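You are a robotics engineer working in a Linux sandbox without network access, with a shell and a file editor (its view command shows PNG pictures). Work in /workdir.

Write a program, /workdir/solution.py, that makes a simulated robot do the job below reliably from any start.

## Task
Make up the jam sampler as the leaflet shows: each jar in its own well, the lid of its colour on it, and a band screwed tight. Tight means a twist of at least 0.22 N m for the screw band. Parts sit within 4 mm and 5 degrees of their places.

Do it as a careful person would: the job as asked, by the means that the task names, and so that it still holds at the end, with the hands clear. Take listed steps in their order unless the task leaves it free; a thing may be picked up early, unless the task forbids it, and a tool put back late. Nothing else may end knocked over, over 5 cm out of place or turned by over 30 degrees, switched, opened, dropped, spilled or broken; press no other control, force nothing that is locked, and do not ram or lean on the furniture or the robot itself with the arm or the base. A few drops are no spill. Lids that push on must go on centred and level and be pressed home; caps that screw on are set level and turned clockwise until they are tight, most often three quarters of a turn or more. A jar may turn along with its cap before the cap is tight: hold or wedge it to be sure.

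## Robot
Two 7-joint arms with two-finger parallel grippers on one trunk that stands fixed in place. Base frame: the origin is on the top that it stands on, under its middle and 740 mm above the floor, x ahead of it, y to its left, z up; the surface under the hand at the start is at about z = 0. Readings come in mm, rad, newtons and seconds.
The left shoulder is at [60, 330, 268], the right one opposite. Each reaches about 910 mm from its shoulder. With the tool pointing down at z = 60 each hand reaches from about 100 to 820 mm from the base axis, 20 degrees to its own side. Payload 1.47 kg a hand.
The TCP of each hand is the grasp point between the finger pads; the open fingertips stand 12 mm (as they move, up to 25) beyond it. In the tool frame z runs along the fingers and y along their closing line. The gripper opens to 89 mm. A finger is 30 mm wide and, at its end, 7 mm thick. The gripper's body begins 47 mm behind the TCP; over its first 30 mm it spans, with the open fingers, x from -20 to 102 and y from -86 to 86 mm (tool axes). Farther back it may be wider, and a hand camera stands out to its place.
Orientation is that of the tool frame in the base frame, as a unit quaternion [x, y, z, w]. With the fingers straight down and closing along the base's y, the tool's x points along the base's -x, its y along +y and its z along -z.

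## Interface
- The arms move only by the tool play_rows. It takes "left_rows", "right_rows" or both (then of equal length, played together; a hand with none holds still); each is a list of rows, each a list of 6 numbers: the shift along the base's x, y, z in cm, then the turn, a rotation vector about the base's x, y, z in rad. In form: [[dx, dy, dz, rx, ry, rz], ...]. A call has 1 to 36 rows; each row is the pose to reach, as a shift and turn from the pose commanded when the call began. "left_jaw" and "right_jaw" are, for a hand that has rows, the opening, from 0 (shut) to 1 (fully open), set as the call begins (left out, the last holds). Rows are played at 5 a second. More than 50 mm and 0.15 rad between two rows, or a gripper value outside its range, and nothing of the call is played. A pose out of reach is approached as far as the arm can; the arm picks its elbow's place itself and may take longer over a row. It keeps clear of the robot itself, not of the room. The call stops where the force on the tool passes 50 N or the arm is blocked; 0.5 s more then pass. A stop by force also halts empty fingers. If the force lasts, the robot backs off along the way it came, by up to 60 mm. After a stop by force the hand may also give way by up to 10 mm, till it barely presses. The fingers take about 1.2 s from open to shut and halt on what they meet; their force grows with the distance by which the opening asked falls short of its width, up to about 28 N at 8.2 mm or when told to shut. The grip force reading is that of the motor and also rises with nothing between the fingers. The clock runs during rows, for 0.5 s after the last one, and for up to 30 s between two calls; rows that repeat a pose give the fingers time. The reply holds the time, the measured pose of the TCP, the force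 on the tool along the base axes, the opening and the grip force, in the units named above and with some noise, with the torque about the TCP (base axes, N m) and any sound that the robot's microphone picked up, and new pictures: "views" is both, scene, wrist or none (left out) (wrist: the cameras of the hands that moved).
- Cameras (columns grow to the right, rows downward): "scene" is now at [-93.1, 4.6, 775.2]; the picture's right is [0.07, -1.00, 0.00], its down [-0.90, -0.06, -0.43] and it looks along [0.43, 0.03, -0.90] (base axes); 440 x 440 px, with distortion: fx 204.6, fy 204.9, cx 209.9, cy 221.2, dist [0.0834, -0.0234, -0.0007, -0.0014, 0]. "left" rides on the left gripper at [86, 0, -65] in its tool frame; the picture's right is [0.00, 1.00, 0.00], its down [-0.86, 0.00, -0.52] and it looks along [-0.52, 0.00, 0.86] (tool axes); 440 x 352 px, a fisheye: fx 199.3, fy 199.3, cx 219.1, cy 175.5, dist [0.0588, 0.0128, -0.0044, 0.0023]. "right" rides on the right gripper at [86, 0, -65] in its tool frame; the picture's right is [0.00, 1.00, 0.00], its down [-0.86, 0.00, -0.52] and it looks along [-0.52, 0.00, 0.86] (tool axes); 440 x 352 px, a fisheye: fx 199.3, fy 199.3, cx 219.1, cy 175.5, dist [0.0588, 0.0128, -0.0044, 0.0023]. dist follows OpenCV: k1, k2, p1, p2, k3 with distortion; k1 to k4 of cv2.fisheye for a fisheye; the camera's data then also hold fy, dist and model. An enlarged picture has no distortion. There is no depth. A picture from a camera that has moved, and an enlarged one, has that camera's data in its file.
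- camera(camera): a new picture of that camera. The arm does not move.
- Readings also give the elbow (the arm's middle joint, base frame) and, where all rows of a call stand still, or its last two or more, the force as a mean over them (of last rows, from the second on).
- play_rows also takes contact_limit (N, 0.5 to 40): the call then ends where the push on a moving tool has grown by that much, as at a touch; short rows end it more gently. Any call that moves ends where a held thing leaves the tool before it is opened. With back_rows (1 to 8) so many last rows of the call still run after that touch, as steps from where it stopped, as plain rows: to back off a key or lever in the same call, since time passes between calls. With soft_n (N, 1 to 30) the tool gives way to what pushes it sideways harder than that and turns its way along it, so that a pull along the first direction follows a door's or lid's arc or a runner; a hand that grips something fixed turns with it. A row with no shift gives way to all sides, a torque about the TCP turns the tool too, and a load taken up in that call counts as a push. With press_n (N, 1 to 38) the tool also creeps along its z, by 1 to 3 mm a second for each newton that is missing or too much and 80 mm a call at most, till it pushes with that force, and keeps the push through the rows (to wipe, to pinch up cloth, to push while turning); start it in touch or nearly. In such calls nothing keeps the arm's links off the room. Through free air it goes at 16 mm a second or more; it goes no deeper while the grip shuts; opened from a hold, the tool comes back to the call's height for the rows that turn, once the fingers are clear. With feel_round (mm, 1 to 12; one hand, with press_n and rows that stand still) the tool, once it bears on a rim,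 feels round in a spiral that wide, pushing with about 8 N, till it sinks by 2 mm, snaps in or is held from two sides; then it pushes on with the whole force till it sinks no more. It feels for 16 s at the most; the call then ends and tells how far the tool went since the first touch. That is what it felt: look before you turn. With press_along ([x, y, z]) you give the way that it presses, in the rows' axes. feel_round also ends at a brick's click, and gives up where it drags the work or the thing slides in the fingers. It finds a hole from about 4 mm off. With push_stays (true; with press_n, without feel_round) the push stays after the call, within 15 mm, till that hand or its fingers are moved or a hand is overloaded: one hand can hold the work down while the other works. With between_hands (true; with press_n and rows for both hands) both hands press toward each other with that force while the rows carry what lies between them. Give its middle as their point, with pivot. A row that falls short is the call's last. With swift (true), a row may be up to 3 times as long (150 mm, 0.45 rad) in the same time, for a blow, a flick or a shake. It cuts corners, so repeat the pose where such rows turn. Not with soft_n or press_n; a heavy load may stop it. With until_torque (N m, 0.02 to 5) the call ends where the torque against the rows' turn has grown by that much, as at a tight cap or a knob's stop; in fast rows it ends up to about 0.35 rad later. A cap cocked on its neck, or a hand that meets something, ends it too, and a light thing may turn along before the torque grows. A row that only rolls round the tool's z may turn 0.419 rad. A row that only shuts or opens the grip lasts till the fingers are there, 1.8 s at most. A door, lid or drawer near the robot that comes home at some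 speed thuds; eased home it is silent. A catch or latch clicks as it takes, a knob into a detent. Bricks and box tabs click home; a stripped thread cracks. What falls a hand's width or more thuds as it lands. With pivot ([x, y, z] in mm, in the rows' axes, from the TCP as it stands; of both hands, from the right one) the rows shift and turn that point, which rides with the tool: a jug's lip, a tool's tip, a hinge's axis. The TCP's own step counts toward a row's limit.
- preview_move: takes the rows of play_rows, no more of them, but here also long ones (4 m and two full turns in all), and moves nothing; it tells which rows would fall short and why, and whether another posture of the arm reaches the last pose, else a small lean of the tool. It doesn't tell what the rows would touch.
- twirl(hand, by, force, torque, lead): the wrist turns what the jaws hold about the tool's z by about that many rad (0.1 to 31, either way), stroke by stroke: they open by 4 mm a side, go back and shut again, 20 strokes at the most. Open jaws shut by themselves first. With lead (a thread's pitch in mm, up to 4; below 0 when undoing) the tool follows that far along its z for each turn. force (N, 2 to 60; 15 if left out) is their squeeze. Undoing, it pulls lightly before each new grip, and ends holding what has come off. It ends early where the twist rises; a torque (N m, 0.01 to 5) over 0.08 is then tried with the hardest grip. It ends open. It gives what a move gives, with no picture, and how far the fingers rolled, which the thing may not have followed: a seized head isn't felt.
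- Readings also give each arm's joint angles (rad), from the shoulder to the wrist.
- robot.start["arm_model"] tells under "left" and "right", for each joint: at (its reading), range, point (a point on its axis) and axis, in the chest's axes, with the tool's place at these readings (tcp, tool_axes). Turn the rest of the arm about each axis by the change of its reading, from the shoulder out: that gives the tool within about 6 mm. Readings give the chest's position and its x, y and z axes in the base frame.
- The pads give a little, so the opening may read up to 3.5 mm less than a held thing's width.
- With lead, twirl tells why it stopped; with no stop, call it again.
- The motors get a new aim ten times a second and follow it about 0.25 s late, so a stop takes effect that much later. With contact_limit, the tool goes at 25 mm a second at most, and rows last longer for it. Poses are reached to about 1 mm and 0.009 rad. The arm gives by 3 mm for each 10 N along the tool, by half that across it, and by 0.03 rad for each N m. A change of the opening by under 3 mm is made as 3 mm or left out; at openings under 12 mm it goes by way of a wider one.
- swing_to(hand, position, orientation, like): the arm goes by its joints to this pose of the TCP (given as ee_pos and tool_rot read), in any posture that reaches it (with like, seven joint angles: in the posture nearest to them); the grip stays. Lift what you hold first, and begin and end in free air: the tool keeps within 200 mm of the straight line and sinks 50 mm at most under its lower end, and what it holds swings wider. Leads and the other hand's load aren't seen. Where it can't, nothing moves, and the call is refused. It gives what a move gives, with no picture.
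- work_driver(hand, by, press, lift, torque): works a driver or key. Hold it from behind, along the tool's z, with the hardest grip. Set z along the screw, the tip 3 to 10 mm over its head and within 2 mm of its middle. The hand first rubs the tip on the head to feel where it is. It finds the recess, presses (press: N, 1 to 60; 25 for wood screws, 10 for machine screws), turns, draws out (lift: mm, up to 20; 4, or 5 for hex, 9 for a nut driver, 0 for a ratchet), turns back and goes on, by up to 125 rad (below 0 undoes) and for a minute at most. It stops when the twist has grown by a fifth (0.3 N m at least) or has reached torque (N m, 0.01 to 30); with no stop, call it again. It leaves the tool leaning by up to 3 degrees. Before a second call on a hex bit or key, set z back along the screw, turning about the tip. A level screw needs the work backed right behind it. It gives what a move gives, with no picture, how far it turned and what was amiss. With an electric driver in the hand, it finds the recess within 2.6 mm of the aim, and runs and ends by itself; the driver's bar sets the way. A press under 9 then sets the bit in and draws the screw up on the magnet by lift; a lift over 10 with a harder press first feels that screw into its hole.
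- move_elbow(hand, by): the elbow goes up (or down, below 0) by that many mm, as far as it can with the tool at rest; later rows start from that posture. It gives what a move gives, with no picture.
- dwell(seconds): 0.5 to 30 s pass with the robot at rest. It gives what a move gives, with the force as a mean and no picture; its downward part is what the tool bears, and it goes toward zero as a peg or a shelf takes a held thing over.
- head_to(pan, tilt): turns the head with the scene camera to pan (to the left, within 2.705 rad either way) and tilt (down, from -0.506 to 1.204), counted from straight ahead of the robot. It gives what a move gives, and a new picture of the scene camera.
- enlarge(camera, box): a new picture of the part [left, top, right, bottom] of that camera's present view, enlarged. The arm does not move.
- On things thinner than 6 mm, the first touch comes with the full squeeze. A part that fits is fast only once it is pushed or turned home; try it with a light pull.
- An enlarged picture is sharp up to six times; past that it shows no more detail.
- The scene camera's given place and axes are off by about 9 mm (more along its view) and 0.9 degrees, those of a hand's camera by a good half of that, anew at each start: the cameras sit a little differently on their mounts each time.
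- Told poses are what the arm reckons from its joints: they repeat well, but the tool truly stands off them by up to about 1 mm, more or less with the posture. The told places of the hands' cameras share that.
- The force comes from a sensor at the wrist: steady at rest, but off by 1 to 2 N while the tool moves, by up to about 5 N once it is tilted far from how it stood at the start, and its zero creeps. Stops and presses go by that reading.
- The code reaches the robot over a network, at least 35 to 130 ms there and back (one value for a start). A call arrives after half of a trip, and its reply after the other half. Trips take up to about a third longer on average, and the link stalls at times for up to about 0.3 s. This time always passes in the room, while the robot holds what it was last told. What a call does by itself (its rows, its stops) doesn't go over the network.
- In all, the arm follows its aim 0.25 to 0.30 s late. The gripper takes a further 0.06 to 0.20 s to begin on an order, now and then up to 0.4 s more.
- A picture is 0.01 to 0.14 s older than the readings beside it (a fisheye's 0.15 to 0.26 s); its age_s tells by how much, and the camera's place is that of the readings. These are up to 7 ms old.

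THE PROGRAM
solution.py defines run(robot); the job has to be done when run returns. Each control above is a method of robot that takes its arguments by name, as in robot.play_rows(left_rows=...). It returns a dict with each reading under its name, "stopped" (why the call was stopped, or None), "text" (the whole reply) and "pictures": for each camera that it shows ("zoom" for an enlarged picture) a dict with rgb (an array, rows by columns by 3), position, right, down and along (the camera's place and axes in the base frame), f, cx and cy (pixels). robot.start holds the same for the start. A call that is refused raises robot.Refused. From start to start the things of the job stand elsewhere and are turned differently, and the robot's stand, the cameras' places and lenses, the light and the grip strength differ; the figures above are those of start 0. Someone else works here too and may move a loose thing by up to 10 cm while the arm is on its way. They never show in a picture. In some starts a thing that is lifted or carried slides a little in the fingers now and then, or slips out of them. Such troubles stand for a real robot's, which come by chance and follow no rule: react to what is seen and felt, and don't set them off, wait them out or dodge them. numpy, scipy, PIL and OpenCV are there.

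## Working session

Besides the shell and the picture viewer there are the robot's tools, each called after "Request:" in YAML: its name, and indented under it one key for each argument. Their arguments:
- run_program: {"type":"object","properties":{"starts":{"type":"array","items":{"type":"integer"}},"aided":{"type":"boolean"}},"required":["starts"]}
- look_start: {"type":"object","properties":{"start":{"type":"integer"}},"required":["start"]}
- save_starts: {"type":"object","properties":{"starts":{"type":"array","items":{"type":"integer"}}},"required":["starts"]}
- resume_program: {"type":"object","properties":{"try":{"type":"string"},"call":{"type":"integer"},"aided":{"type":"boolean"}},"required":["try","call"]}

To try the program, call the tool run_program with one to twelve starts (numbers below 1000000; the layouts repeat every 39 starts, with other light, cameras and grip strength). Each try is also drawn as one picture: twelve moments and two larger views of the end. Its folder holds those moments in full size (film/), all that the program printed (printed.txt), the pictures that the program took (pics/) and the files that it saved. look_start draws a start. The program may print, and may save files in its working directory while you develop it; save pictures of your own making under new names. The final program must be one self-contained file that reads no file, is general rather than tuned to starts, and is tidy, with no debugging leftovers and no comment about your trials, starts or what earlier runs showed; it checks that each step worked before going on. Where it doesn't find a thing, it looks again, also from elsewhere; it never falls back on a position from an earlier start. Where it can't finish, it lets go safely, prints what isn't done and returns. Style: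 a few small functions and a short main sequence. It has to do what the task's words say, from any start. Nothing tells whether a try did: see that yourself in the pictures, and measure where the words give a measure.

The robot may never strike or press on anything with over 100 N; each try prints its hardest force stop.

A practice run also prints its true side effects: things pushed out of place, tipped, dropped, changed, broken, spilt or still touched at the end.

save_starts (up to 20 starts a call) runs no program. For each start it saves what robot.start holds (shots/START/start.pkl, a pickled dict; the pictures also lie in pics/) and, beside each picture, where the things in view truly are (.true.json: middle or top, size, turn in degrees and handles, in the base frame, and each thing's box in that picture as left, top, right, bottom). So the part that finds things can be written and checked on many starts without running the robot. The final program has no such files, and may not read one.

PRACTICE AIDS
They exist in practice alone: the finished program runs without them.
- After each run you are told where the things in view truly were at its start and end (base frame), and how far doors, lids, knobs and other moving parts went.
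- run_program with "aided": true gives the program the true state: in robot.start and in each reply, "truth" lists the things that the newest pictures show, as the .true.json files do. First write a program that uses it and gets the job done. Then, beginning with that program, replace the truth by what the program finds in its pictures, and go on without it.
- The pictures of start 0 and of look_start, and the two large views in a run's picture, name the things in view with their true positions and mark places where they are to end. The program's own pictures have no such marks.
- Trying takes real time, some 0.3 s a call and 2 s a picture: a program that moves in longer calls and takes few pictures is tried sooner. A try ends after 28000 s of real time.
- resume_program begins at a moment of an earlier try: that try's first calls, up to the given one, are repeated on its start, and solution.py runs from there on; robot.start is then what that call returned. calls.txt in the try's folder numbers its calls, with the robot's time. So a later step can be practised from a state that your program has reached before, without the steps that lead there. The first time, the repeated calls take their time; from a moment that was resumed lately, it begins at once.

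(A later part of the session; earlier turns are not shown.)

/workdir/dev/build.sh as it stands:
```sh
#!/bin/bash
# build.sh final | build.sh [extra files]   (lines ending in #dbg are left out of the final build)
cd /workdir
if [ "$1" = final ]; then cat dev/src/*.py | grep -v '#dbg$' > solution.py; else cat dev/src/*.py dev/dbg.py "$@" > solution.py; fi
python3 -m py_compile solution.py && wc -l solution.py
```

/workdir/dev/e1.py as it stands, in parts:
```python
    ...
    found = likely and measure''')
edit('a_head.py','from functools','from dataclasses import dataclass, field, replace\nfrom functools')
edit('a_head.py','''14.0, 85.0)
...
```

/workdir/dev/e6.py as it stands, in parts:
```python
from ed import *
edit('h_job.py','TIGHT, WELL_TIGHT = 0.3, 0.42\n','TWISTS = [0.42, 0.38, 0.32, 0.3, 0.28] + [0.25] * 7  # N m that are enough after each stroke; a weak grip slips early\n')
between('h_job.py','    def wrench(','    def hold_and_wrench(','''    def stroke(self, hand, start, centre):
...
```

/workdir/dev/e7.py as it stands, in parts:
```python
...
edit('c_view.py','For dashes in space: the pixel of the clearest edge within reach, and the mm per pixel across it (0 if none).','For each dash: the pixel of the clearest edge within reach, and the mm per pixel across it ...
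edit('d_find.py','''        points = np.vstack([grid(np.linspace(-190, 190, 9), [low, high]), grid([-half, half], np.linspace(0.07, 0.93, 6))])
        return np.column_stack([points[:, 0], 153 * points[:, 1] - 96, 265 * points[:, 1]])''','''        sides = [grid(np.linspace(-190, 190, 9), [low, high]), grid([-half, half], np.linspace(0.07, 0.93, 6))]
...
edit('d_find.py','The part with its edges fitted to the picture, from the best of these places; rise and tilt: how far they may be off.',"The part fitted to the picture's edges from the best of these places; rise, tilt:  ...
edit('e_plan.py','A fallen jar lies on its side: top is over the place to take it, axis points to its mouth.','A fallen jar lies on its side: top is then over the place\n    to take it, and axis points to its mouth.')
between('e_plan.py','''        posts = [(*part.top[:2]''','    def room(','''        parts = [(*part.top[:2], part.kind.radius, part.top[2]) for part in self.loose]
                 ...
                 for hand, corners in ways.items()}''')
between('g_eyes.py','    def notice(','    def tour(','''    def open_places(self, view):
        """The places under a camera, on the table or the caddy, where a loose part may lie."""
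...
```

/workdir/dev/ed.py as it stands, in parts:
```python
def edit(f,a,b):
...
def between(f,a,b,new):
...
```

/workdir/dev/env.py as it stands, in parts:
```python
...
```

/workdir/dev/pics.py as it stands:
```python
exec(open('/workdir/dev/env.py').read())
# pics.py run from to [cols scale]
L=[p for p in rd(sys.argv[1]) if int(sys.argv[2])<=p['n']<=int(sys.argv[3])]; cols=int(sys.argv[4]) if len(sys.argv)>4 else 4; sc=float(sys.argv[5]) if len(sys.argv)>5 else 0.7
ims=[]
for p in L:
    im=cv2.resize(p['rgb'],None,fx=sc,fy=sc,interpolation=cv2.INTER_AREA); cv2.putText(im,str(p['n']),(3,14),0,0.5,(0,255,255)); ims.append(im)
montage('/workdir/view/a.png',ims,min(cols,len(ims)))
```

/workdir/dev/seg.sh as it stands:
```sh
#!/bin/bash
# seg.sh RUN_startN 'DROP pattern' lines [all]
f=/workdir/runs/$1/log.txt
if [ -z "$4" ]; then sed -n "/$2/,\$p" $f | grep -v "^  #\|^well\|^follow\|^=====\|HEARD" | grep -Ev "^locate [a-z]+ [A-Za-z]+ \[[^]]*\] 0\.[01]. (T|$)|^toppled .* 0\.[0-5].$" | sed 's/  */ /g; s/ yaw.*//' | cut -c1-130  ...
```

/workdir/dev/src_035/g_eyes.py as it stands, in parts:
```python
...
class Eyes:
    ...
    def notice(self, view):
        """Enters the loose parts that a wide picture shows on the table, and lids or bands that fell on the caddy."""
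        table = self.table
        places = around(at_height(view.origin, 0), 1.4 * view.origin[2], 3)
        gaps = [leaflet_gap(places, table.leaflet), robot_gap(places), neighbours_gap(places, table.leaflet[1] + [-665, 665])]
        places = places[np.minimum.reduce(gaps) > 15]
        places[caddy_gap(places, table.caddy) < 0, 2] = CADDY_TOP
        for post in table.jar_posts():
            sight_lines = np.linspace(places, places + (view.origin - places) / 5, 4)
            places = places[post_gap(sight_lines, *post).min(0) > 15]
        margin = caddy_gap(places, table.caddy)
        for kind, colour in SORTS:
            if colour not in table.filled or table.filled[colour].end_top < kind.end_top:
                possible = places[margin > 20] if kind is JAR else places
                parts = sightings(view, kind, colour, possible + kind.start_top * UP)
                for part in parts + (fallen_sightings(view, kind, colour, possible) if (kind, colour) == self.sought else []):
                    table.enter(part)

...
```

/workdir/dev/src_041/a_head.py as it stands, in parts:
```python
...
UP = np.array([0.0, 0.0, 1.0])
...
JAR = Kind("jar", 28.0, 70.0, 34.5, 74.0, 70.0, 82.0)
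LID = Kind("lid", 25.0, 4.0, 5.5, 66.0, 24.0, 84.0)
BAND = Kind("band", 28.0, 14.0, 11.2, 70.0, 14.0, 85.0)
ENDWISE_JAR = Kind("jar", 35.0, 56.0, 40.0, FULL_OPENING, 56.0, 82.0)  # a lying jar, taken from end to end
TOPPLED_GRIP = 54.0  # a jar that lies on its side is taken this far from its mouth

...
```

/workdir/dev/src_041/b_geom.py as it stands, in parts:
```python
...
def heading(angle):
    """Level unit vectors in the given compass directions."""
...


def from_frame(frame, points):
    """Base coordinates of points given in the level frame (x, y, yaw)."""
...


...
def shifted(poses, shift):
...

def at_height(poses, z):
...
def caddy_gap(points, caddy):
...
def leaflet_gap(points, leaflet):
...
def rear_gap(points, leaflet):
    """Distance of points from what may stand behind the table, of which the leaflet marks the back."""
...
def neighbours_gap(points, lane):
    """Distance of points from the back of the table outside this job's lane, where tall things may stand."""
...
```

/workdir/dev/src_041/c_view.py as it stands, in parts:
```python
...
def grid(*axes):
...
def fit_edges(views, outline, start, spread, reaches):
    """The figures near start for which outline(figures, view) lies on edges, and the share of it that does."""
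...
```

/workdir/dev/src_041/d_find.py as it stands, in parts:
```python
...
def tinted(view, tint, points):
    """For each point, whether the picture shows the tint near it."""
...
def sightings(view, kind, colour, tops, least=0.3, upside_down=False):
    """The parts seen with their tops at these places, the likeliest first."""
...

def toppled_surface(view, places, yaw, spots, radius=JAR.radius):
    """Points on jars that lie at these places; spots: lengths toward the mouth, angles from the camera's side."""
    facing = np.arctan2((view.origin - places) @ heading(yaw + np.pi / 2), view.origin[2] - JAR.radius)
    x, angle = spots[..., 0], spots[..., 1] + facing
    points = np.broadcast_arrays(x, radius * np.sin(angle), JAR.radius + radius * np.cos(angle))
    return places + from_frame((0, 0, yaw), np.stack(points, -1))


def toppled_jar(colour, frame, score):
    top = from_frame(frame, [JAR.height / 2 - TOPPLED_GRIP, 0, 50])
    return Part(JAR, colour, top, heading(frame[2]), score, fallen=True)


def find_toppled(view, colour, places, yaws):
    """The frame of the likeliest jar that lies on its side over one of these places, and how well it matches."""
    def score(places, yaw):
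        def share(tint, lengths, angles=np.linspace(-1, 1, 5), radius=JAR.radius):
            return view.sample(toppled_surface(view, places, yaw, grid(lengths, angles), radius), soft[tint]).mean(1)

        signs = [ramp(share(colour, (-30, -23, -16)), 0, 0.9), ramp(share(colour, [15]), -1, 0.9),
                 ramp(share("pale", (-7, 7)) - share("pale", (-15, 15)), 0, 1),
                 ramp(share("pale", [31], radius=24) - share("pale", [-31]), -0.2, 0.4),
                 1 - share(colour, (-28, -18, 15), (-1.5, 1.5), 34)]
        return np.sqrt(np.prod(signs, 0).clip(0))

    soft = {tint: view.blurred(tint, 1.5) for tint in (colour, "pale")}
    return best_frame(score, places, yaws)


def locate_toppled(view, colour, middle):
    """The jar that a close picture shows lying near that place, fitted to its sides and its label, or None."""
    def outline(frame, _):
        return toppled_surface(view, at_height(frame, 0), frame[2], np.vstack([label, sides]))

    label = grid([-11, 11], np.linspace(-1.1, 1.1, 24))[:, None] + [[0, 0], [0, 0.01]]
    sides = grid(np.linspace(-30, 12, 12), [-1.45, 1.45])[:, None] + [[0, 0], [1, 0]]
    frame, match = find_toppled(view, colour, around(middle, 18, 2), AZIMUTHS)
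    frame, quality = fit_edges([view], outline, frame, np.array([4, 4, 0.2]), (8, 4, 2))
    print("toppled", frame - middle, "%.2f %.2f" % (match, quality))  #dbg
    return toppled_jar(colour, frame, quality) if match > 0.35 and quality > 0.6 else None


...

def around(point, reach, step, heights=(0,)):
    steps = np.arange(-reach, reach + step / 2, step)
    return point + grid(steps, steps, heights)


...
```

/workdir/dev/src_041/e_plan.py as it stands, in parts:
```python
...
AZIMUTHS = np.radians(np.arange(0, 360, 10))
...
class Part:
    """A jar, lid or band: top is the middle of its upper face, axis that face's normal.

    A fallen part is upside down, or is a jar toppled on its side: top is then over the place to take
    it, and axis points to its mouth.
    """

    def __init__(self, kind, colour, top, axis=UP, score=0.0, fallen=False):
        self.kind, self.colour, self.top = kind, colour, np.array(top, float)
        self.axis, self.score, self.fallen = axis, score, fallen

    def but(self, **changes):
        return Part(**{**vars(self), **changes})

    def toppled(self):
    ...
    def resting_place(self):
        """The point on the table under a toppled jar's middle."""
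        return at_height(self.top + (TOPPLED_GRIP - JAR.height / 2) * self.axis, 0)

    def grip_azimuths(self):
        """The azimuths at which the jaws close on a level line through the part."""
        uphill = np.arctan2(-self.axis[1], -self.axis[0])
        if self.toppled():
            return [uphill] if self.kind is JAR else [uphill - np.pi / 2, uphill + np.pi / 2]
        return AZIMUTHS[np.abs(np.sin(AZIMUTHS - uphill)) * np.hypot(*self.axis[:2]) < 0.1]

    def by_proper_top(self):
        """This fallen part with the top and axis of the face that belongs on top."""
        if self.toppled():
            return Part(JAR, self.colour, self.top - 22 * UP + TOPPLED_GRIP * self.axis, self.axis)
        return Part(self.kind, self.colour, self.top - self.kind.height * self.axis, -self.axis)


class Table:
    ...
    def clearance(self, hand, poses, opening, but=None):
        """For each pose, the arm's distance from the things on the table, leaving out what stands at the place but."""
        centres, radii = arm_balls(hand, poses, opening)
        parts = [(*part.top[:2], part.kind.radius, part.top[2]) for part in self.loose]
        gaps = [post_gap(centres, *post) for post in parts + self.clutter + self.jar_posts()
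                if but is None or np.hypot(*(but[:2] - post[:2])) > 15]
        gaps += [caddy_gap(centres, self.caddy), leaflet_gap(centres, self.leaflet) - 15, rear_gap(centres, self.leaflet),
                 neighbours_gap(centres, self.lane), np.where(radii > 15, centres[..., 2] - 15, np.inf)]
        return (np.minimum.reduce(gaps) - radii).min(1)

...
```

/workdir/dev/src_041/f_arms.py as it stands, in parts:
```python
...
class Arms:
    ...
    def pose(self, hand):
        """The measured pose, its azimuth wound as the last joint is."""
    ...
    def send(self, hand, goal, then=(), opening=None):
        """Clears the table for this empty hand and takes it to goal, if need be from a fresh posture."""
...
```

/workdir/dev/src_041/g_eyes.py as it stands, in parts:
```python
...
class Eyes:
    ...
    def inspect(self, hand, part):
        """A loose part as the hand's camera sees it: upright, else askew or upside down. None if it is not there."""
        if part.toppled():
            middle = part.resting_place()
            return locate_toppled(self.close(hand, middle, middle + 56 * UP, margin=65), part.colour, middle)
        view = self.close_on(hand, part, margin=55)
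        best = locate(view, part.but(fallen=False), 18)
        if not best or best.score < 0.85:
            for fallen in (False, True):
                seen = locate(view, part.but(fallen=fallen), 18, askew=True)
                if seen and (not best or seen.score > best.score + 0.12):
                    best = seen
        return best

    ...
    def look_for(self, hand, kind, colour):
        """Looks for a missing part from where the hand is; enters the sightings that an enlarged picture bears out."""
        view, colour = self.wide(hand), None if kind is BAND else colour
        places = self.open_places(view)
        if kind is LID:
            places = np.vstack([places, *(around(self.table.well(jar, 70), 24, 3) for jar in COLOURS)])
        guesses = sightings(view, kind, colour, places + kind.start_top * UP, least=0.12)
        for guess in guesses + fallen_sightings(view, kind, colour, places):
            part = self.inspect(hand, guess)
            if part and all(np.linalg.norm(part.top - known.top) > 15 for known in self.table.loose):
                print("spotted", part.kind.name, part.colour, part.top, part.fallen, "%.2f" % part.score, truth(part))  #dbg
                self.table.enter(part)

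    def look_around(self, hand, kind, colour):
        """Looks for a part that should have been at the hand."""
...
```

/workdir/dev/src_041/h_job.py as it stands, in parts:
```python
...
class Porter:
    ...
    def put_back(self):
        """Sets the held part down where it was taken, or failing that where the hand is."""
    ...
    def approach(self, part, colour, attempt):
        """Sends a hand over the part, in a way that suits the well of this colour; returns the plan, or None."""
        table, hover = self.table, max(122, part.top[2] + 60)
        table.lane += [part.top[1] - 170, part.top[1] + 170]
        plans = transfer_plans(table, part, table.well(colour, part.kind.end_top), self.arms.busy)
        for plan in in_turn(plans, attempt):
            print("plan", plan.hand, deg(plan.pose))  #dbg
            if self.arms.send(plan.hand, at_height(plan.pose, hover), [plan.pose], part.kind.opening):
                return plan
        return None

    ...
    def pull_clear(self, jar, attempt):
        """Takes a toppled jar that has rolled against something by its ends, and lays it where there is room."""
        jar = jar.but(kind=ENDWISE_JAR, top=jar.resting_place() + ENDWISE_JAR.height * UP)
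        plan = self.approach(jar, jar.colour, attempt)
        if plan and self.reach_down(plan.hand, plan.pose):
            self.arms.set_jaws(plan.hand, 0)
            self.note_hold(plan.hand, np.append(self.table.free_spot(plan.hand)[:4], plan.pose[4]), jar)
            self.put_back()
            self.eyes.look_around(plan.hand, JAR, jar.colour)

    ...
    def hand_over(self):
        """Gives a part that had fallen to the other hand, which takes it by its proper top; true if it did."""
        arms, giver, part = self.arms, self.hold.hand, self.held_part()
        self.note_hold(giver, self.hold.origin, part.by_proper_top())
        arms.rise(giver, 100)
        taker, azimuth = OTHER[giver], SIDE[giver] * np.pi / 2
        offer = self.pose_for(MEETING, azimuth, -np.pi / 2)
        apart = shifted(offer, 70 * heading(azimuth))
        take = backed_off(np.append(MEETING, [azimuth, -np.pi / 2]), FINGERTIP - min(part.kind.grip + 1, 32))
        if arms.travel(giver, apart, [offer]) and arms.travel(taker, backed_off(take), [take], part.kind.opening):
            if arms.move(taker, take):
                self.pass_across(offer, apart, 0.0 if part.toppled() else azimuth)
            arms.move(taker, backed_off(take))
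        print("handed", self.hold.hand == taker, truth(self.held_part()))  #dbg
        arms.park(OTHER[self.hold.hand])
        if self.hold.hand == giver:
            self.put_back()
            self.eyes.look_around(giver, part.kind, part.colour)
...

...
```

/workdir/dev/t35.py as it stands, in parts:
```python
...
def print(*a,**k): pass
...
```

```bash
cd /workdir && for s in 3 4 5 8 10 11 16 35; do echo "== $s: $(grep -c 'Done:.*tight' runs/041_start$s/log.txt) tight; $(grep -c 'Done:' runs/041_start$s/log.txt) done; $(grep FAIL runs/041_start$s/log.txt | cut -c1-50 | tr '\n' ';')"; done; dev/seg.sh 041_start3 "DROP ('jar', 'red')" 14 160; echo; dev/seg.sh 041_start3 "DROP ('lid', 'orange')" 40 160
```

```text
== 3: 4 tight; 20 done; FAIL red jar in its well the jar could not be brou;FAIL lid on the orange jar the lid could not be br;
== 4: 4 tight; 20 done; FAIL red jar in its well the jar could not be brou;FAIL band of the orange jar tight the band could n;
== 5: 4 tight; 20 done; FAIL red jar in its well the jar could not be brou;
== 8: 4 tight; 20 done; FAIL lid on the orange jar the lid could not be br;
== 10: 4 tight; 20 done; FAIL band on the green jar the band could not be b;
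== 11: 4 tight; 20 done; 
== 16: 4 tight; 20 done; FAIL band of the purple jar tight the band could n;
== 35: 4 tight; 20 done; FAIL lid on the orange jar the lid could not be br;
DROP ('jar', 'red') True [334.2 -52.3 178. -19.9 -0.1]
 #67 t122 l n1 [334.7 -52.7 177.3] -20/-0.0 F [-0.2 0.2 0.2] Tz -0.01 w 79.9 q [-0.2 0.2 1.2 2.1 -0.2 1. 0.7] left_jaw=0.90 
HEARD thud
 #68 t124 l n1 [334.6 -52.7 177.2] -20/-0.0 F [-0.3 0.2 0.3] Tz -0.01 w 0.0 q [-0.2 0.2 1.2 2.1 -0.2 1. 0.7] left_jaw=0.00 
 #69 t126 l n1 [334.7 -52.7 177.1] -20/-0.0 F [-0.2 0.1 0.2] Tz 0.0 w 74.3 q [-0.2 0.2 1.2 2.1 -0.2 1. 0.7] left_jaw=0.83 
 #70 t127 l n5 [334.3 -52.6 240.8] -20/-0.0 F [-0.1 0.1 0.3] Tz 0.0 w 88.8 q [-0.3 -0. 1.2 2. 0. 1.1 0.6] left_jaw=1.00 
 #73 t130 l n10 [ 194.7 -139.4 262. ] -70/-0.1 F [-0.2 0. 0.2] Tz 0.0 w 88.8 q [-0. 0.2 1.4 1.9 -0.2 1.2 0.2] 
well [ 2.2 7.7 -0. ] 0.77
well [ 0.7 -0.4 -0. ] 0.98
follow [-1. -4.3 -0. ] [ 321.4 -167.6 28. ] [ 64.4 -140.2 28. ]
===== jar red
plan right [ 320.9 -168.1 70. 60. 0. ]
 #80 t141 l n36 [186.1 709.4 319.7] 71/0.2 F [ 0. -0.1 0.1] Tz 0.0 w 88.8 q [-2.4 1.4 2.3 1.9 -1.1 2.1 1. ] 
 #81 t141 l n1 [186.1 709.3 319.8] 71/-0.2 F [ 0. -0.1 0. ] Tz 0.0 w 88.8 q [-2.4 1.4 2.3 1.9 -1.1 2.1 1. ] 

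DROP ('lid', 'orange') True [ 226.2 -387.7 178. -20.2 15. ]
 #711 t999 r n1 [ 226. -388.1 177.1] -20/15.2 F [ 0.4 -0.9 0.6] Tz 0.0 w 79.7 q [-0.1 -0.8 -0.2 2.8 -0.1 1.4 0.2] right_jaw=0.90 
HEARD thud
 #712 t1001 r n1 [ 226. -388.1 177. ] -20/15.2 F [ 0.3 -0.9 0.7] Tz 0.0 w 0.0 q [-0.1 -0.8 -0.2 2.8 -0.1 1.4 0.2] right_jaw=0.00 
 #713 t1003 r n1 [ 226.3 -388.3 177.6] -20/15.2 F [ 0.4 -0.7 0.7] Tz 0.01 w 65.7 q [-0.1 -0.8 -0.2 2.8 -0.1 1.4 0.2] right_jaw=0.74 
 #714 t1004 r n5 [ 226.2 -388. 240. ] -20/15.2 F [ 0.3 -0.8 0.4] Tz 0.01 w 88.8 q [-0.1 -0.9 -0.2 2.6 -0.1 1.6 0.2] right_jaw=1.00 
locate lid orange [ 336. -207.8 51.9] 0.32 [-1.9 -3.1 0. ] [ 0. -0.] 0.25 T[-99.1 52.9 32.1] tilt 0 yaw -69.0
locate lid orange [ 336. -207.8 51.9] 0.35 T[-101. 49.8 32.1] tilt 0 yaw -69.0
locate lid orange [ 336. -207.8 51.9] 0.00 T[-101. 49.8 32.1] tilt 0 yaw -69.0
locate lid orange [ 186.1 -226.9 4. ] 0.17 [-0.3 2.5 0. ] [ 0. -0.] 0.42 T[49.3 66.4 80. ] tilt 0 yaw -69.0
locate lid orange [ 186.1 -226.9 4. ] 0.18 T[48.9 68.9 80. ] tilt 0 yaw -69.0
locate lid orange [ 186.1 -226.9 4. ] 0.35 T[48.9 68.9 80. ] tilt 0 yaw -69.0
 #721 t1011 r n13 [ 198.5 -133.7 262.7] 50/-0.0 F [ 0.2 -0.9 0.7] Tz 0.03 w 88.8 q [ 0.6 -0.9 0.3 2.6 0.2 1.4 -0.2] 
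well [-2.9 3.7 0. ] 0.62
locate jar green [ 78.4 -92.8 82. ] 0.39 [ 4.5 -3.6 0. ] [-0. -0.] 0.28 T[-18.9 -39.6 -0. ] tilt 0 yaw -125.0
follow [11. 20.8 -0.2] [ 321.1 -168.1 28. ] None
===== lid orange
plan right [ 150.1 -149. 104.1 70. 15. ]
 #728 t1016 r n9 [ 150.1 -148.7 143.8] 70/15.0 F [ 0.1 -0.7 0.6] Tz 0.02 w 65.7 q [ 0.7 -0.7 0.4 2.8 0.2 1.2 -0.3] right_jaw=0.74 
locate lid orange [ 150.2 -148.9 84. ] 0.42 [-0.9 3.9 -0. ] [ 0. -0.] 0.50 T[ 85.7 -13. 0. ] tilt 0 yaw -69.0
locate lid orange [ 150.2 -148.9 84. ] 0.57 [-7. -4.2 -8.4] [-13.8 -1.3] 0.60 T[91.8 -4.9 8.4] tilt 0 yaw -69.0
locate lid orange [ 150.2 -148.9 84. ] 0.00 T[84.8 -9.1 0. ] tilt 0 yaw -69.0
 #731 t1020 r n6 [ 150.6 -149. 240.2] 70/15.0 F [-0.1 -0.6 0.3] Tz 0.03 w 88.8 q [ 0.7 -0.8 0.3 2.6 0.2 1.6 -0.3] right_jaw=1.00 
locate lid orange [ 150.9 -140. 94. ] 0.77 [ 0.1 2.2 -0. ] [-0. -0.] 0.39 T[ 84. -20.2 -10. ] tilt 0 yaw -69.0
locate lid orange [ 150.9 -140. 94. ] 0.91 [ -1.6 -5.2 -10.9] [-3.6 -8.6] 0.78 T[ 85.7 -12.9 0.9] tilt 0 yaw -69.0
locate lid orange [ 150.9 -140. 94. ] 0.01 T[ 84.1 -18. -10. ] tilt 0 yaw -69.0
spotted lid orange [ 149.3 -145.1 83.1] False 0.78 T[ 85.7 -12.9 0.9] tilt 0 yaw -69.0
locate lid orange [ 185.1 -223.2 4. ] 0.01 T[49.9 65.2 80. ] tilt 0 yaw -69.0
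locate lid orange [ 185.1 -223.2 4. ] 0.01 T[49.9 65.2 80. ] tilt 0 yaw -69.0
locate lid orange [ 185.1 -223.2 4. ] 1.00 [ 0.9 1.1 -1. ] [ 0. -0.4] 0.75 T[49.1 64.1 81. ] tilt 0 yaw -69.0
spotted lid orange [ 185.9 -222.1 3. ] True 0.75 T[49.1 64.1 81. ] tilt 0 yaw -69.0
===== lid orange
plan right [ 149.8 -144.8 104.5 30. 28. ]
 #738 t1027 r n11 [ 150.1 -144.9 143.5] 30/27.9 F [ 0.1 -0.5 0.4] Tz 0.0 w 65.7 q [ 0.5 -0.5 0.4 2.7 0.3 1.4 0.2] right_jaw=0.74 
locate lid orange [ 149.3 -145.1 83.1] 0.10 T[ 85.7 -12.9 0.9] tilt 0 yaw -69.0
locate lid orange [ 149.3 -145.1 83.1] 0.27 T[ 85.7 -12.9 0.9] tilt 0 yaw -69.0
locate lid orange [ 149.3 -145.1 83.1] 0.00 T[ 85.7 -12.9 0.9] tilt 0 yaw -69.0
 #741 t1030 r n6 [ 149.4 -144.7 239.1] 30/27.9 F [ 0.1 -0.4 0.4] Tz 0.0 w 88.8 q [ 0.5 -0.6 0.3 2.5 0.3 1.7 0.2] right_jaw=1.00 
locate lid orange [ 186.5 -221.6 4. ] 0.01 T[48.5 63.6 80. ] tilt 0 yaw -69.0
locate lid orange [ 186.5 -221.6 4. ] 0.01 T[48.5 63.6 80. ] tilt 0 yaw -69.0
```

```bash
cd /workdir && dev/build.sh final && ls runs/041_start3 runs/041_start3/film && python3 dev/pics.py 041_start3 70 77 && dev/seg.sh 041_start3 "DROP ('jar', 'red')" 40
```

```text
1498 solution.py
runs/041_start3:
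calls.txt
film
film.png
log.pkl
log.txt
pics
printed.txt
solution.py

runs/041_start3/film:
00_0s.png
01_57s.png
02_109s.png
03_226s.png
04_354s.png
05_542s.png
06_744s.png
07_921s.png
08_1138s.png
09_1553s.png
10_1914s.png
11_2254s.png
DROP ('jar', 'red') True [334.2 -52.3 178. -19.9 -0.1]
plan right [ 320.9 -168.1 70. 60. 0. ]
locate jar red [ 320.9 -168.1 82. ] 0.32 [ 2.8 17.1 -0. ] [0. 0.] 0.26 T[11.4 13. 9. ] tilt 91
locate jar red [ 320.9 -168.1 82. ] 0.33 [ 10.5 8.9 -13.9] [ 0.3 -0.5] 0.32 T[ 3.6 21.2 22.9] tilt 91
locate jar red [ 320.9 -168.1 82. ] 0.49 [ 12.9 10.6 -13.5] [1.1 0.9] 0.38 T[ 1.3 19.5 22.5] tilt 91
locate jar red [ 370.7 -108.7 98. ] 0.48 [ -4.6 -12.4 -0. ] [ 0. -0.] 0.38 T[-31.1 -16.9 -7. ] tilt 91
locate jar red [ 370.7 -108.7 98. ] 0.83 [ -2.2 -14.1 0.4] [-0.2 0.1] 0.41 T[-33.5 -15.2 -7.4] tilt 91
locate jar red [ 370.7 -108.7 98. ] 0.83 [-3.6 -9.3 2.6] [-0.6 0.3] 0.31 T[-32.1 -19.9 -9.6] tilt 91
locate jar red [ 340. -172.1 98. ] 0.94 [ 9.1 -4.5 0. ] [-0. -0.] 0.26 T[-14.1 38.6 -7. ] tilt 91
locate jar red [ 340. -172.1 98. ] 0.89 [-13. 37.8 -28.7] [-0.4 -0.9] 0.36 T[ 7.9 -3.7 21.7] tilt 91
locate jar red [ 340. -172.1 98. ] 0.89 [ -6.7 38.4 -28.9] [1.5 1.3] 0.40 T[ 1.6 -4.2 21.9] tilt 91
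locate jar red [316.8 -47.7 70. ] 0.57 [-2.9 1.9 0. ] [-0. -0.] 0.21 T[-65.9 70.8 -0. ] tilt 0
locate jar red [316.8 -47.7 70. ] 0.59 [ 15.9 -41. 22.9] [ 0. -2.] 0.23 T[ 2.3 -49.3 -1.9] tilt 91
locate jar red [316.8 -47.7 70. ] 0.81 [-6.5 5. -1.4] [-1.7 -4.3] 0.22 T[-62.2 67.7 1.4] tilt 0
locate jar red [ 365.3 -107.1 98. ] 0.52 [ 0.7 -13.6 -0. ] [ 0. -0.] 0.38 T[-31.1 -17.3 -7. ] tilt 91
locate jar red [ 365.3 -107.1 98. ] 0.71 [ 3.8 -11.7 6.7] [ 2.8 -1.2] 0.34 T[-34.1 -19.2 -13.7] tilt 91
locate jar red [ 365.3 -107.1 98. ] 0.71 [ 0.2 -9.2 1.5] [ 2.7 -2. ] 0.43 T[-30.5 -21.7 -8.5] tilt 91
locate jar red [ 318.1 -140.7 98. ] 0.52 [ 8.3 16.3 0. ] [-0. -0.] 0.34 T[ 8.6 -13.6 -7. ] tilt 91
locate jar red [ 318.1 -140.7 98. ] 0.52 [-7. 19. 1.5] [-1.1 -0.9] 0.39 T[ 23.9 -16.2 -8.5] tilt 91
locate jar red [ 318.1 -140.7 98. ] 0.52 [ 11.5 9.1 -13.6] [2.7 0.9] 0.30 T[ 5.5 -6.4 6.6] tilt 91
locate jar red [ 324.2 -103.9 98. ] 0.58 [ 3.9 10.2 -0. ] [ 0. -0.] 0.31 T[ 6.8 -44.3 -7. ] tilt 91
locate jar red [ 324.2 -103.9 98. ] 0.58 [ 1.3 10.5 0.3] [-1.8 -0.6] 0.36 T[ 9.4 -44.6 -7.3] tilt 91
locate jar red [ 324.2 -103.9 98. ] 0.58 [ -9.7 -32.9 -26.6] [ 0.2 -0.8] 0.30 T[20.5 -1.2 19.6] tilt 91
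locate jar red [ 335.2 -167.3 98. ] 1.00 [-0.8 -5.9 0. ] [-0. 0.] 0.31 T[ 0.7 35.2 -7. ] tilt 91
locate jar red [ 335.2 -167.3 98. ] 1.00 [ -4.2 18.6 -18.2] [ 1.1 -2.2] 0.49 T[ 4.1 10.7 11.2] tilt 91
locate jar red [ 335.2 -167.3 98. ] 1.00 [ -4.4 22. -21. ] [ 3. -1.4] 0.44 T[ 4.2 7.2 14. ] tilt 91
locate jar red [ 335.2 -167.3 98. ] 1.00 [-0.8 -5.7 -0. ] [0. 0.] 0.32 T[ 0.7 35. -7. ] tilt 91
locate jar red [ 335.2 -167.3 98. ] 1.00 [ -4.2 18.5 -18. ] [ 1.4 -2. ] 0.50 T[ 4. 10.8 11. ] tilt 91
locate jar red [ 335.2 -167.3 98. ] 1.00 [ -4.4 21.2 -20.3] [ 1.9 -1.1] 0.44 T[ 4.3 8.1 13.3] tilt 91
locate jar red [ 304.2 -720.8 70. ] 0.16 [-4.3 -2.2 -0. ] [-0. -0.] 0.23 T[ 35.1 585. 21. ] tilt 91
locate jar red [ 304.2 -720.8 70. ] 0.35 [-4.8 -3.4 -0.8] [ 0.6 -1.3] 0.28 T[ 35.7 586.2 21.8] tilt 91
locate jar red [ 304.2 -720.8 70. ] 0.35 [-5.1 -2.9 -1.7] [ 1.6 -1.4] 0.33 T[ 35.9 585.7 22.7] tilt 91
locate jar red [ 280.9 -604.7 70. ] 0.48 [25.8 22.9 30.4] [ 0.8 -1.3] 0.29 T[ 28.3 443.8 -9.4] tilt 91
locate jar red [ 363. -112.3 98. ] 0.62 [ -3.3 -12.4 -0. ] [ 0. -0.] 0.38 T[-24.8 -13.3 -7. ] tilt 91
locate jar red [ 363. -112.3 98. ] 0.77 [ -0.1 -12.6 5.1] [-1.8 0.5] 0.39 T[-28. -13.1 -12.1] tilt 91
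locate jar red [ 363. -112.3 98. ] 0.77 [ -9.6 -14. -13.4] [2. 0.2] 0.41 T[-18.4 -11.7 6.4] tilt 91
locate jar red [ 324.6 -125.2 98. ] 0.54 [ 3.4 -1.2 -0. ] [-0. -0.] 0.23 T[ 7. -11.5 -7. ] tilt 91
locate jar red [ 324.6 -125.2 98. ] 0.56 [ 11.4 0.4 -16.2] [0.6 1.3] 0.27 T[ -1.1 -13.1 9.2] tilt 91
locate jar red [ 324.6 -125.2 98. ] 0.67 [10. 5.4 3. ] [0.8 0.4] 0.32 T[ 0.4 -18.1 -10. ] tilt 91
locate jar red [ 284.1 -746.5 70. ] 0.13 [-0.8 5.8 -0. ] [-0. 0.] 0.16 T[ 51.7 602.7 21. ] tilt 91
```

View /workdir/view/a.png

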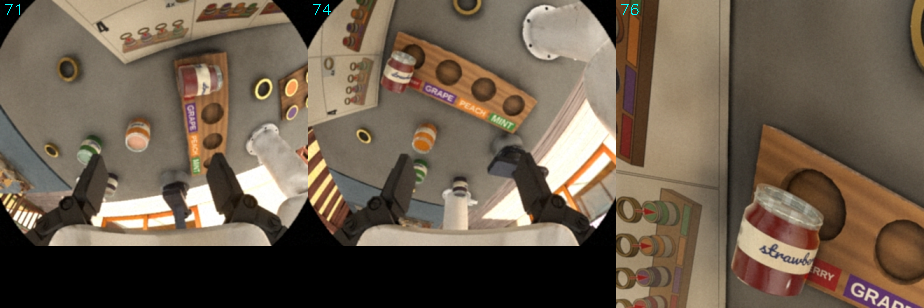

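```bash
cd /workdir/dev && cat env.py; cat dbg.py; python3 - <<'E'
from ed import *
# toppled jars: on any floor (table or caddy), open (kind JAR) or closed (kind BAND)
between('d_find.py','def toppled_surface','def find_toppled','''def toppled_surface(view, places, yaw, spots, radius=JAR.radius):
    """Points on jars that lie at these places; spots: lengths toward the mouth, angles from the camera's side."""
    offset = view.origin - places - JAR.radius * UP
    x, angle = spots[..., 0], spots[..., 1] + np.arctan2(offset @ heading(yaw + np.pi / 2), offset[..., 2])
    points = np.broadcast_arrays(x, radius * np.sin(angle), JAR.radius + radius * np.cos(angle))
    return places + from_frame((0, 0, yaw), np.stack(points, -1))


def toppled_jar(kind, colour, floor, frame, score):
    top = from_frame(frame, [JAR.height / 2 - TOPPLED_GRIP, 0, floor + TOPPLED_GAP + kind.grip])
    return Part(kind, colour, top, heading(frame[2]), score, fallen=True)


''')
between('d_find.py','def locate_toppled','def around','''def locate_toppled(view, jar):
    """A toppled jar as a close picture shows it, fitted to its sides and its label, or None."""
    def outline(frame, _):
        return toppled_surface(view, at_height(frame, middle[2]), frame[2], np.vstack([label, sides]))

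    middle = jar.resting_place()
    label = grid([-11, 11], np.linspace(-1.1, 1.1, 24))[:, None] + [[0, 0], [0, 0.01]]
    sides = grid(np.linspace(-30, 12, 12), [-1.45, 1.45])[:, None] + [[0, 0], [1, 0]]
    frame, match = find_toppled(view, jar.colour, around(middle, 18, 2), AZIMUTHS)
    frame, quality = fit_edges([view], outline, frame, np.array([4, 4, 0.2]), (8, 4, 2))
    print("toppled", middle, frame - at_height(middle, 0), "%.2f %.2f" % (match, quality))  #dbg
    return toppled_jar(jar.kind, jar.colour, middle[2], frame, quality) if match > 0.35 and quality > 0.6 else None


def fallen_sightings(view, kind, colour, places):
    """What may be a dropped part at these places: a band on wood or on its jar, an underside, a lying jar."""
    if kind is BAND:
        parts = sightings(view, BAND, colour, places + (73 if colour else 20) * UP, least=0.12)
    else:
        parts = sightings(view, kind, colour, places + kind.height * UP, upside_down=True)
    if colour and kind is not LID:
        places = places[tinted(view, colour, places + 40 * UP)][::3]
        for floor in set(places[:, 2]):
            frame, match = find_toppled(view, colour, places[places[:, 2] == floor], AZIMUTHS[::2])
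            if match > 0.25:
                parts.append(toppled_jar(kind, colour, floor, frame, match))
    return parts


''')
edit('a_head.py','''TOPPLED_GRIP = 54.0  # a jar that lies on its side is taken this far from its mouth''','''TOPPLED_GRIP, TOPPLED_GAP = 54.0, 15.5  # on a lying jar, the fingertips are this far from its mouth and its underside''')
edit('e_plan.py','''    A fallen part is upside down, or is a jar toppled on its side: top is then over the place to take
    it, and axis points to its mouth.
''','''    A band with a colour is on the jar of that colour. A fallen part is upside down, or is a jar
    toppled on its side: top is then over the place to take it, and axis points to its mouth.
''')
edit('e_plan.py','''        """The point on the table under a toppled jar's middle."""
        return at_height(self.top + (TOPPLED_GRIP - JAR.height / 2) * self.axis, 0)''','''        """The point on which a toppled jar's middle rests."""
        return self.top + (TOPPLED_GRIP - JAR.height / 2) * self.axis - (TOPPLED_GAP + self.kind.grip) * UP''')
edit('e_plan.py','''            return [uphill] if self.kind is JAR else [uphill - np.pi / 2, uphill + np.pi / 2]''','''            return [uphill - np.pi / 2, uphill + np.pi / 2] if self.kind is ENDWISE_JAR else [uphill]''')
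edit('e_plan.py','''            return Part(JAR, self.colour, self.top - 22 * UP + TOPPLED_GRIP * self.axis, self.axis)''','''            length = JAR.height / 2 + self.kind.end_top - JAR.end_top
            return Part(self.kind, self.colour, self.resting_place() + JAR.radius * UP + length * self.axis, self.axis)''')
edit('e_plan.py','''        gaps += [caddy_gap(centres, self.caddy), leaflet_gap(centres, self.leaflet) - 15, rear_gap(centres, self.leaflet),
                 neighbours_gap(centres, self.lane), np.where(radii > 15, centres[..., 2] - 15, np.inf)]''','''        gaps += [leaflet_gap(centres, self.leaflet) - 15, rear_gap(centres, self.leaflet),
                 caddy_gap(centres, self.caddy), neighbours_gap(centres, self.lane),
                 np.where(radii > 15, centres[..., 2] - 15, np.inf)]''')
edit('g_eyes.py','''margin=65), part.colour, middle)''','''margin=65), part)''')
edit('g_eyes.py','''None if kind is BAND else colour''','''None if kind is BAND and colour in self.table.filled else colour''')
edit('h_job.py','''        table, hover = self.table, max(122, part.top[2] + 60)
        table.lane += [part.top[1] - 170, part.top[1] + 170]
''','''        table = self.table
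        table.lane += [part.top[1] - 170, part.top[1] + 170]
''')
edit('h_job.py','''            if self.arms.send(plan.hand, at_height(plan.pose, hover), [plan.pose], part.kind.opening):''','''            end_on = part.toppled() and plan.pose[4] > 0.3  # from low down, the camera would see only the jar's foot
            hover = at_height(plan.pose, 220 if end_on else max(122, part.top[2] + 60, plan.pose[2] + 60))
            if self.arms.send(plan.hand, hover, [plan.pose], part.kind.opening):''')
edit('h_job.py','''        jar = jar.but(kind=ENDWISE_JAR, top=jar.resting_place() + ENDWISE_JAR.height * UP)
        plan = self.approach(jar, jar.colour, attempt)''','''        endwise = jar.but(kind=ENDWISE_JAR, top=jar.resting_place() + ENDWISE_JAR.height * UP)
        plan = self.approach(endwise, jar.colour, attempt)''')
edit('h_job.py','''plan.pose[4]), jar)
            self.put_back()
            self.eyes.look_around(plan.hand, JAR, jar.colour)''','''plan.pose[4]), endwise)
            self.put_back()
            self.eyes.look_around(plan.hand, jar.kind, jar.colour)''')
edit('h_job.py','''FINGERTIP - min(part.kind.grip + 1, 32))''','''FINGERTIP - depth)''')
edit('h_job.py','''        apart = shifted(offer, 70 * heading(azimuth))
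''','''        apart, depth = shifted(offer, 70 * heading(azimuth)), 32 if part.toppled() else min(part.kind.grip + 1, 32)
''')
E
cat t35.py; cd ..; dev/seg.sh 041_start4 "DROP aloft" 16 170; dev/seg.sh 041_start16 "DROP aloft" 16 170
```

```text
import sys,time,glob,pickle,json; sys.path.insert(0,'/workdir/dev')
from util import things,load,save
exec(''.join(open(f).read() for f in sorted(glob.glob('/workdir/dev/src/*.py')))+open('/workdir/dev/dbg.py').read())
del print
def rd(f):
    L=[]
    with open(f if f.endswith('pkl') else f'/workdir/runs/{f}/log.pkl','rb') as g:
        while True:
            try: p=pickle.load(g)
            except EOFError: return L
            p['rgb']=cv2.imdecode(np.frombuffer(p.pop('png'),np.uint8),1)[:,:,::-1].copy(); L.append(p)
def montage(f,ims,cols):
    h=max(i.shape[0] for i in ims); w=max(i.shape[1] for i in ims); rows=-(-len(ims)//cols)
    M=np.zeros((rows*h,cols*w,3),np.uint8)
    for k,i in enumerate(ims):
        if i.ndim==2: i=np.dstack([i]*3)
        M[k//cols*h:k//cols*h+i.shape[0],k%cols*w:k%cols*w+i.shape[1]]=np.clip(i,0,255)
    save(f,M)

# ======== debug appendix
import time, pickle
np.set_printoptions(precision=1,suppress=True,linewidth=220)
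import builtins
def print(*a,**k):
    with open('log.txt','a') as g: builtins.print(*a,**k,file=g)
FL={'strawberry':'red','grape':'purple','peach':'orange','mint':'green'}
def table_of(T,t=None):
    t=t or Table(); t.loose=[]
    for x in T:
        n=x['name']; c=x['centre']; top=[c[0],c[1],x['foot_top_z'][1]]
        if n=='jam caddy': t.caddy=np.array([c[0],c[1],np.radians(x['yaw'])])
        elif 'leaflet' in n: t.leaflet=np.array([c[0],c[1],np.radians(x['yaw'])])
        elif n.endswith('jam jar'): t.loose.append(Part(JAR,FL[n.split()[0]],top))
        elif n.endswith('flat lid'): t.loose.append(Part(LID,n.split()[0],top))
        elif n=='screw band': t.loose.append(Part(BAND,None,top))
    return t
def deg(p): return np.r_[p[:3],np.degrees(p[3:])]
class Logged:
    def __init__(s,robot): s.r=robot; s.start=robot.start; s.Refused=robot.Refused; s.n=0; s.log=[]; s.last=robot.start; s.truth=robot.start.get('truth'); LOG[:]=[s]
    def __getattr__(s,name):
        def f(**k):
            s.n+=1; t0=time.time()
            try: r=getattr(s.r,name)(**k)
            except s.Refused as e: print('   REFUSED',name,e); raise
            if 'left_ee_pos' in r: s.last=r
            if r.get('truth'): s.truth=r['truth']
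            h='left' if ('left_rows' in k or 'left' in (k.get('hand'),k.get('camera'))) else 'right'
            if name=='preview_move':
                if 'every row' not in r['text']: print(f'  #{s.n} preview',r['text'][:230])
            elif name in('play_rows','swing_to','move_elbow'):
                R=Rotation.from_quat(r[h+'_tool_rot']).as_matrix()
                o={a:b for a,b in k.items() if 'rows' not in a and a!='pivot'}
                print(f"  #{s.n} t{r['time']:.0f} {h[0]} n{len(k.get(h+'_rows',[]))}",np.array(r[h+'_ee_pos']),'%.0f/%.1f'%(np.degrees(np.arctan2(R[0,1],-R[1,1])),np.degrees(np.arctan2(-R[2,0],-R[2,2]))),'F',np.array(r[h+'_contact_force']),'Tz',r[h+'_wrist_torque'][2],'w',r[h+'_width'],'q',np.array(r[h+'_joint angles']),' '.join(f'{a[-9:]}={b:.2f}' if isinstance(b,float) else f'{a[-9:]}={b}' for a,b in o.items()),(r['stopped'] or '')[11:110])
            if r.get('heard'): print('HEARD',r['heard'])
            if r.get('pictures'):
                for c,p in r['pictures'].items():
                    q={a:b for a,b in p.items() if a!='rgb'}; q['png']=cv2.imencode('.png',np.ascontiguousarray(p['rgb'][:,:,::-1]))[1].tobytes()
                    q.update(cam=k.get('camera',c),n=s.n,truth=r.get('truth'),tag=TAG[0],cal=ERR.get(k.get('camera')),readings={a:b for a,b in s.last.items() if a.startswith(('left_','right_','time'))})
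                    with open('log.pkl','ab') as g: pickle.dump(q,g)
            return r
        return f
TAG=['']
LOG=[]
def truth(part):
    T=LOG and LOG[0].truth
    if not T: return ''
    c=[x for x in T if x['name'].endswith(part.kind.name)]
    if not c: return 'T?'
    def top(x): return np.array([*x['centre'][:2],x['centre'][2]+part.kind.height/2])
    x=min(c,key=lambda x:np.linalg.norm(top(x)-part.top))
    return f"T{top(x)-part.top} tilt {x['tilt']} yaw {x['yaw']}"
ERR={}
_run=run
def run(robot):
    import traceback
    try: _run(Logged(robot))
    except Exception: print('CRASH',traceback.format_exc()[-700:])
exec(open('/workdir/dev/env.py').read())
import builtins; say=builtins.print
def print(*a,**k): pass
# would a bare jar pass for a lid, or a lid on a jar for a band?
LY=pickle.load(open('/workdir/dev/layouts.pkl','rb')); e=Eyes.__new__(Eyes); n=0
for f in sorted(glob.glob('/workdir/runs/036*/log.pkl')):
    s=int(f.split('start')[1].split('/')[0]); t=Table(); t.caddy=np.array(LY[s%39][0]); last={p['tag']:p for p in rd(f)}
    for c in COLOURS:
        for tag,k in (('jar',LID),('lid',BAND)):
            p=last.get(f'{tag} {c}')
            if not p or 'dist' in p: continue
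            v=View(p,*p['cal']); e.close_on=lambda *a,**kw:v; n+=1
            x=e.inspect('left',Part(k,c,t.well(c,k.end_top)))
            if x: say(s,c,k.name,x.top-t.well(c,k.end_top),x.fallen,'%.2f'%x.score)
say(n)
DROP aloft [ 331.2 -239.2 260.7 -16.9 0.2]
 #693 t1091 r n1 [ 331.2 -239.2 260.5] -17/0.2 F [-0.3 -0.3 -0.1] Tz 0.03 w 80.1 q [ 0.1 -0.7 0.1 2.5 0.1 1.3 0.5] right_jaw=0.90 
HEARD thud
 #694 t1093 r n1 [ 331. -239.3 260.5] -17/0.4 F [-0.4 -0.2 0.1] Tz 0.02 w 0.0 q [ 0.1 -0.7 0.1 2.5 0.1 1.3 0.5] right_jaw=0.00 
 #695 t1095 r n1 [ 331. -239.3 260.9] -17/0.2 F [-0.2 -0.3 0.2] Tz 0.03 w 70.0 q [ 0.1 -0.7 0.1 2.5 0.1 1.3 0.5] right_jaw=0.79 
 #696 t1096 r n4 [ 330.4 -239.2 240.2] -17/0.2 F [-0.3 -0.4 0.2] Tz 0.03 w 88.7 q [ 0.1 -0.7 0.1 2.6 0.1 1.2 0.5] right_jaw=1.00 
locate band None [ 240.5 -531.5 14. ] 0.21 [-0.3 -0.7 -0. ] [-0. 0.] 0.51 T[100.8 212.2 71. ] tilt 0 yaw 118.0
locate band None [ 240.5 -531.5 14. ] 0.19 [-0.8 -1.6 -1.1] [-2.3 -3. ] 0.44 T[101.3 213. 72.1] tilt 0 yaw 118.0
locate band None [ 240.5 -531.5 14. ] 0.19 [ 0.8 -2.2 -0.5] [-1.5 -2.3] 0.34 T[ 99.7 213.6 71.5] tilt 0 yaw 118.0
locate band None [ 244.3 -525.9 20. ] 0.17 [-0.9 -1.2 -0. ] [0. 0.] 0.42 T[ 97.6 207.2 65. ] tilt 0 yaw 118.0
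locate band None [ 244.3 -525.9 20. ] 0.19 [-5.3 -8.3 -8.2] [-3. -1.9] 0.43 T[102. 214.2 73.2] tilt 0 yaw 118.0
locate band None [ 244.3 -525.9 20. ] 0.19 [ -7.1 -11.1 -10.3] [-0.6 -1.3] 0.43 T[103.8 217. 75.3] tilt 0 yaw 118.0
 #703 t1102 r n10 [ 325.1 -190.1 261.9] 30/-0.2 F [-0.1 -0.7 0.3] Tz 0.04 w 88.7 q [ 0.4 -0.6 0.1 2.5 0.1 1.3 -0.1] 
well [-0.9 0.9 -0. ] 0.96
locate band green [ 339.3 -319.5 85. ] 0.91 [ 1.6 -0.2 -0. ] [-0. -0.] 0.86 T[ 0.1 -0.3 0. ] tilt 0 yaw 118.0
follow [ 1.1 -0.3 6.3] [339.2 -60.6 28. ] [ 340.9 -319.7 85. ]
DROP aloft [329.8 240.8 261.6 17.1 -0.2]
 #650 t1132 l n1 [330.1 240.6 261.7] 17/-0.1 F [0.2 0.1 0.4] Tz -0.02 w 79.6 q [ 0.1 -0.7 0.2 2.5 0.1 1.3 0.5] left_jaw=0.90 
HEARD thud, thud
 #651 t1134 l n1 [330.1 240.6 261.5] 17/-0.1 F [-0.1 -0.1 0.2] Tz -0.01 w 0.0 q [ 0.1 -0.7 0.2 2.5 0.1 1.3 0.5] left_jaw=0.00 
 #652 t1136 l n1 [330.1 240.6 261.4] 17/-0.1 F [0.1 0.1 0.4] Tz -0.01 w 70.4 q [ 0.1 -0.7 0.2 2.5 0.1 1.3 0.5] left_jaw=0.79 
 #653 t1137 l n4 [330.3 240.8 240.6] 17/-0.1 F [0. 0. 0.1] Tz 0.0 w 88.7 q [ 0.1 -0.7 0.2 2.6 0.1 1.2 0.5] left_jaw=1.00 
locate band None [317.1 178.7 42. ] 0.19 [ 1. -1.3 -0. ] [ 0. -0.] 0.38 T[ 5.9 -2.4 21. ] tilt 89 yaw 1.0
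locate band None [317.1 178.7 42. ] 0.19 [11.8 21.1 37.3] [ -2.8 -13. ] 0.46 T[ -4.9 -24.8 -16.3] tilt 89 yaw 1.0
locate band None [317.1 178.7 42. ] 0.19 [18.1 20.4 53.7] [ -7.6 -12.1] 0.46 T[-11.2 -24.1 -32.7] tilt 89 yaw 1.0
locate band None [338.8 187.9 101. ] 0.17 [-12.9 13. 0. ] [0. 0.] 0.38 T[ -1.9 -25.9 -38. ] tilt 89 yaw 1.0
locate band None [338.8 187.9 101. ] 0.18 [-12.5 7.8 -29.8] [-0.9 2.4] 0.44 T[ -2.3 -20.7 -8.2] tilt 89 yaw 1.0
locate band None [338.8 187.9 101. ] 0.18 [-6.7 10.4 -3.6] [-13.6 4.5] 0.43 T[ -8.2 -23.3 -34.4] tilt 89 yaw 1.0
locate band None [318.8 181.2 48. ] 0.18 [-7.8 3. -0. ] [ 0. -0.] 0.36 T[13.1 -9.2 15. ] tilt 89 yaw 1.0
locate band None [318.8 181.2 48. ] 0.19 [11.1 15.1 35.1] [-5. 17.] 0.50 T[ -5.8 -21.3 -20.1] tilt 89 yaw 1.0
locate band None [318.8 181.2 48. ] 0.19 [10.7 14.9 41.4] [-0.7 -0. ] 0.39 T[ -5.5 -21.1 -26.4] tilt 89 yaw 1.0
 #662 t1148 l n11 [305.1 156.5 261.3] -40/0.1 F [-0.3 0.1 0. ] Tz 0.0 w 88.7 q [ 0.4 -0.6 0.2 2.5 0.1 1.3 -0.2] 
```

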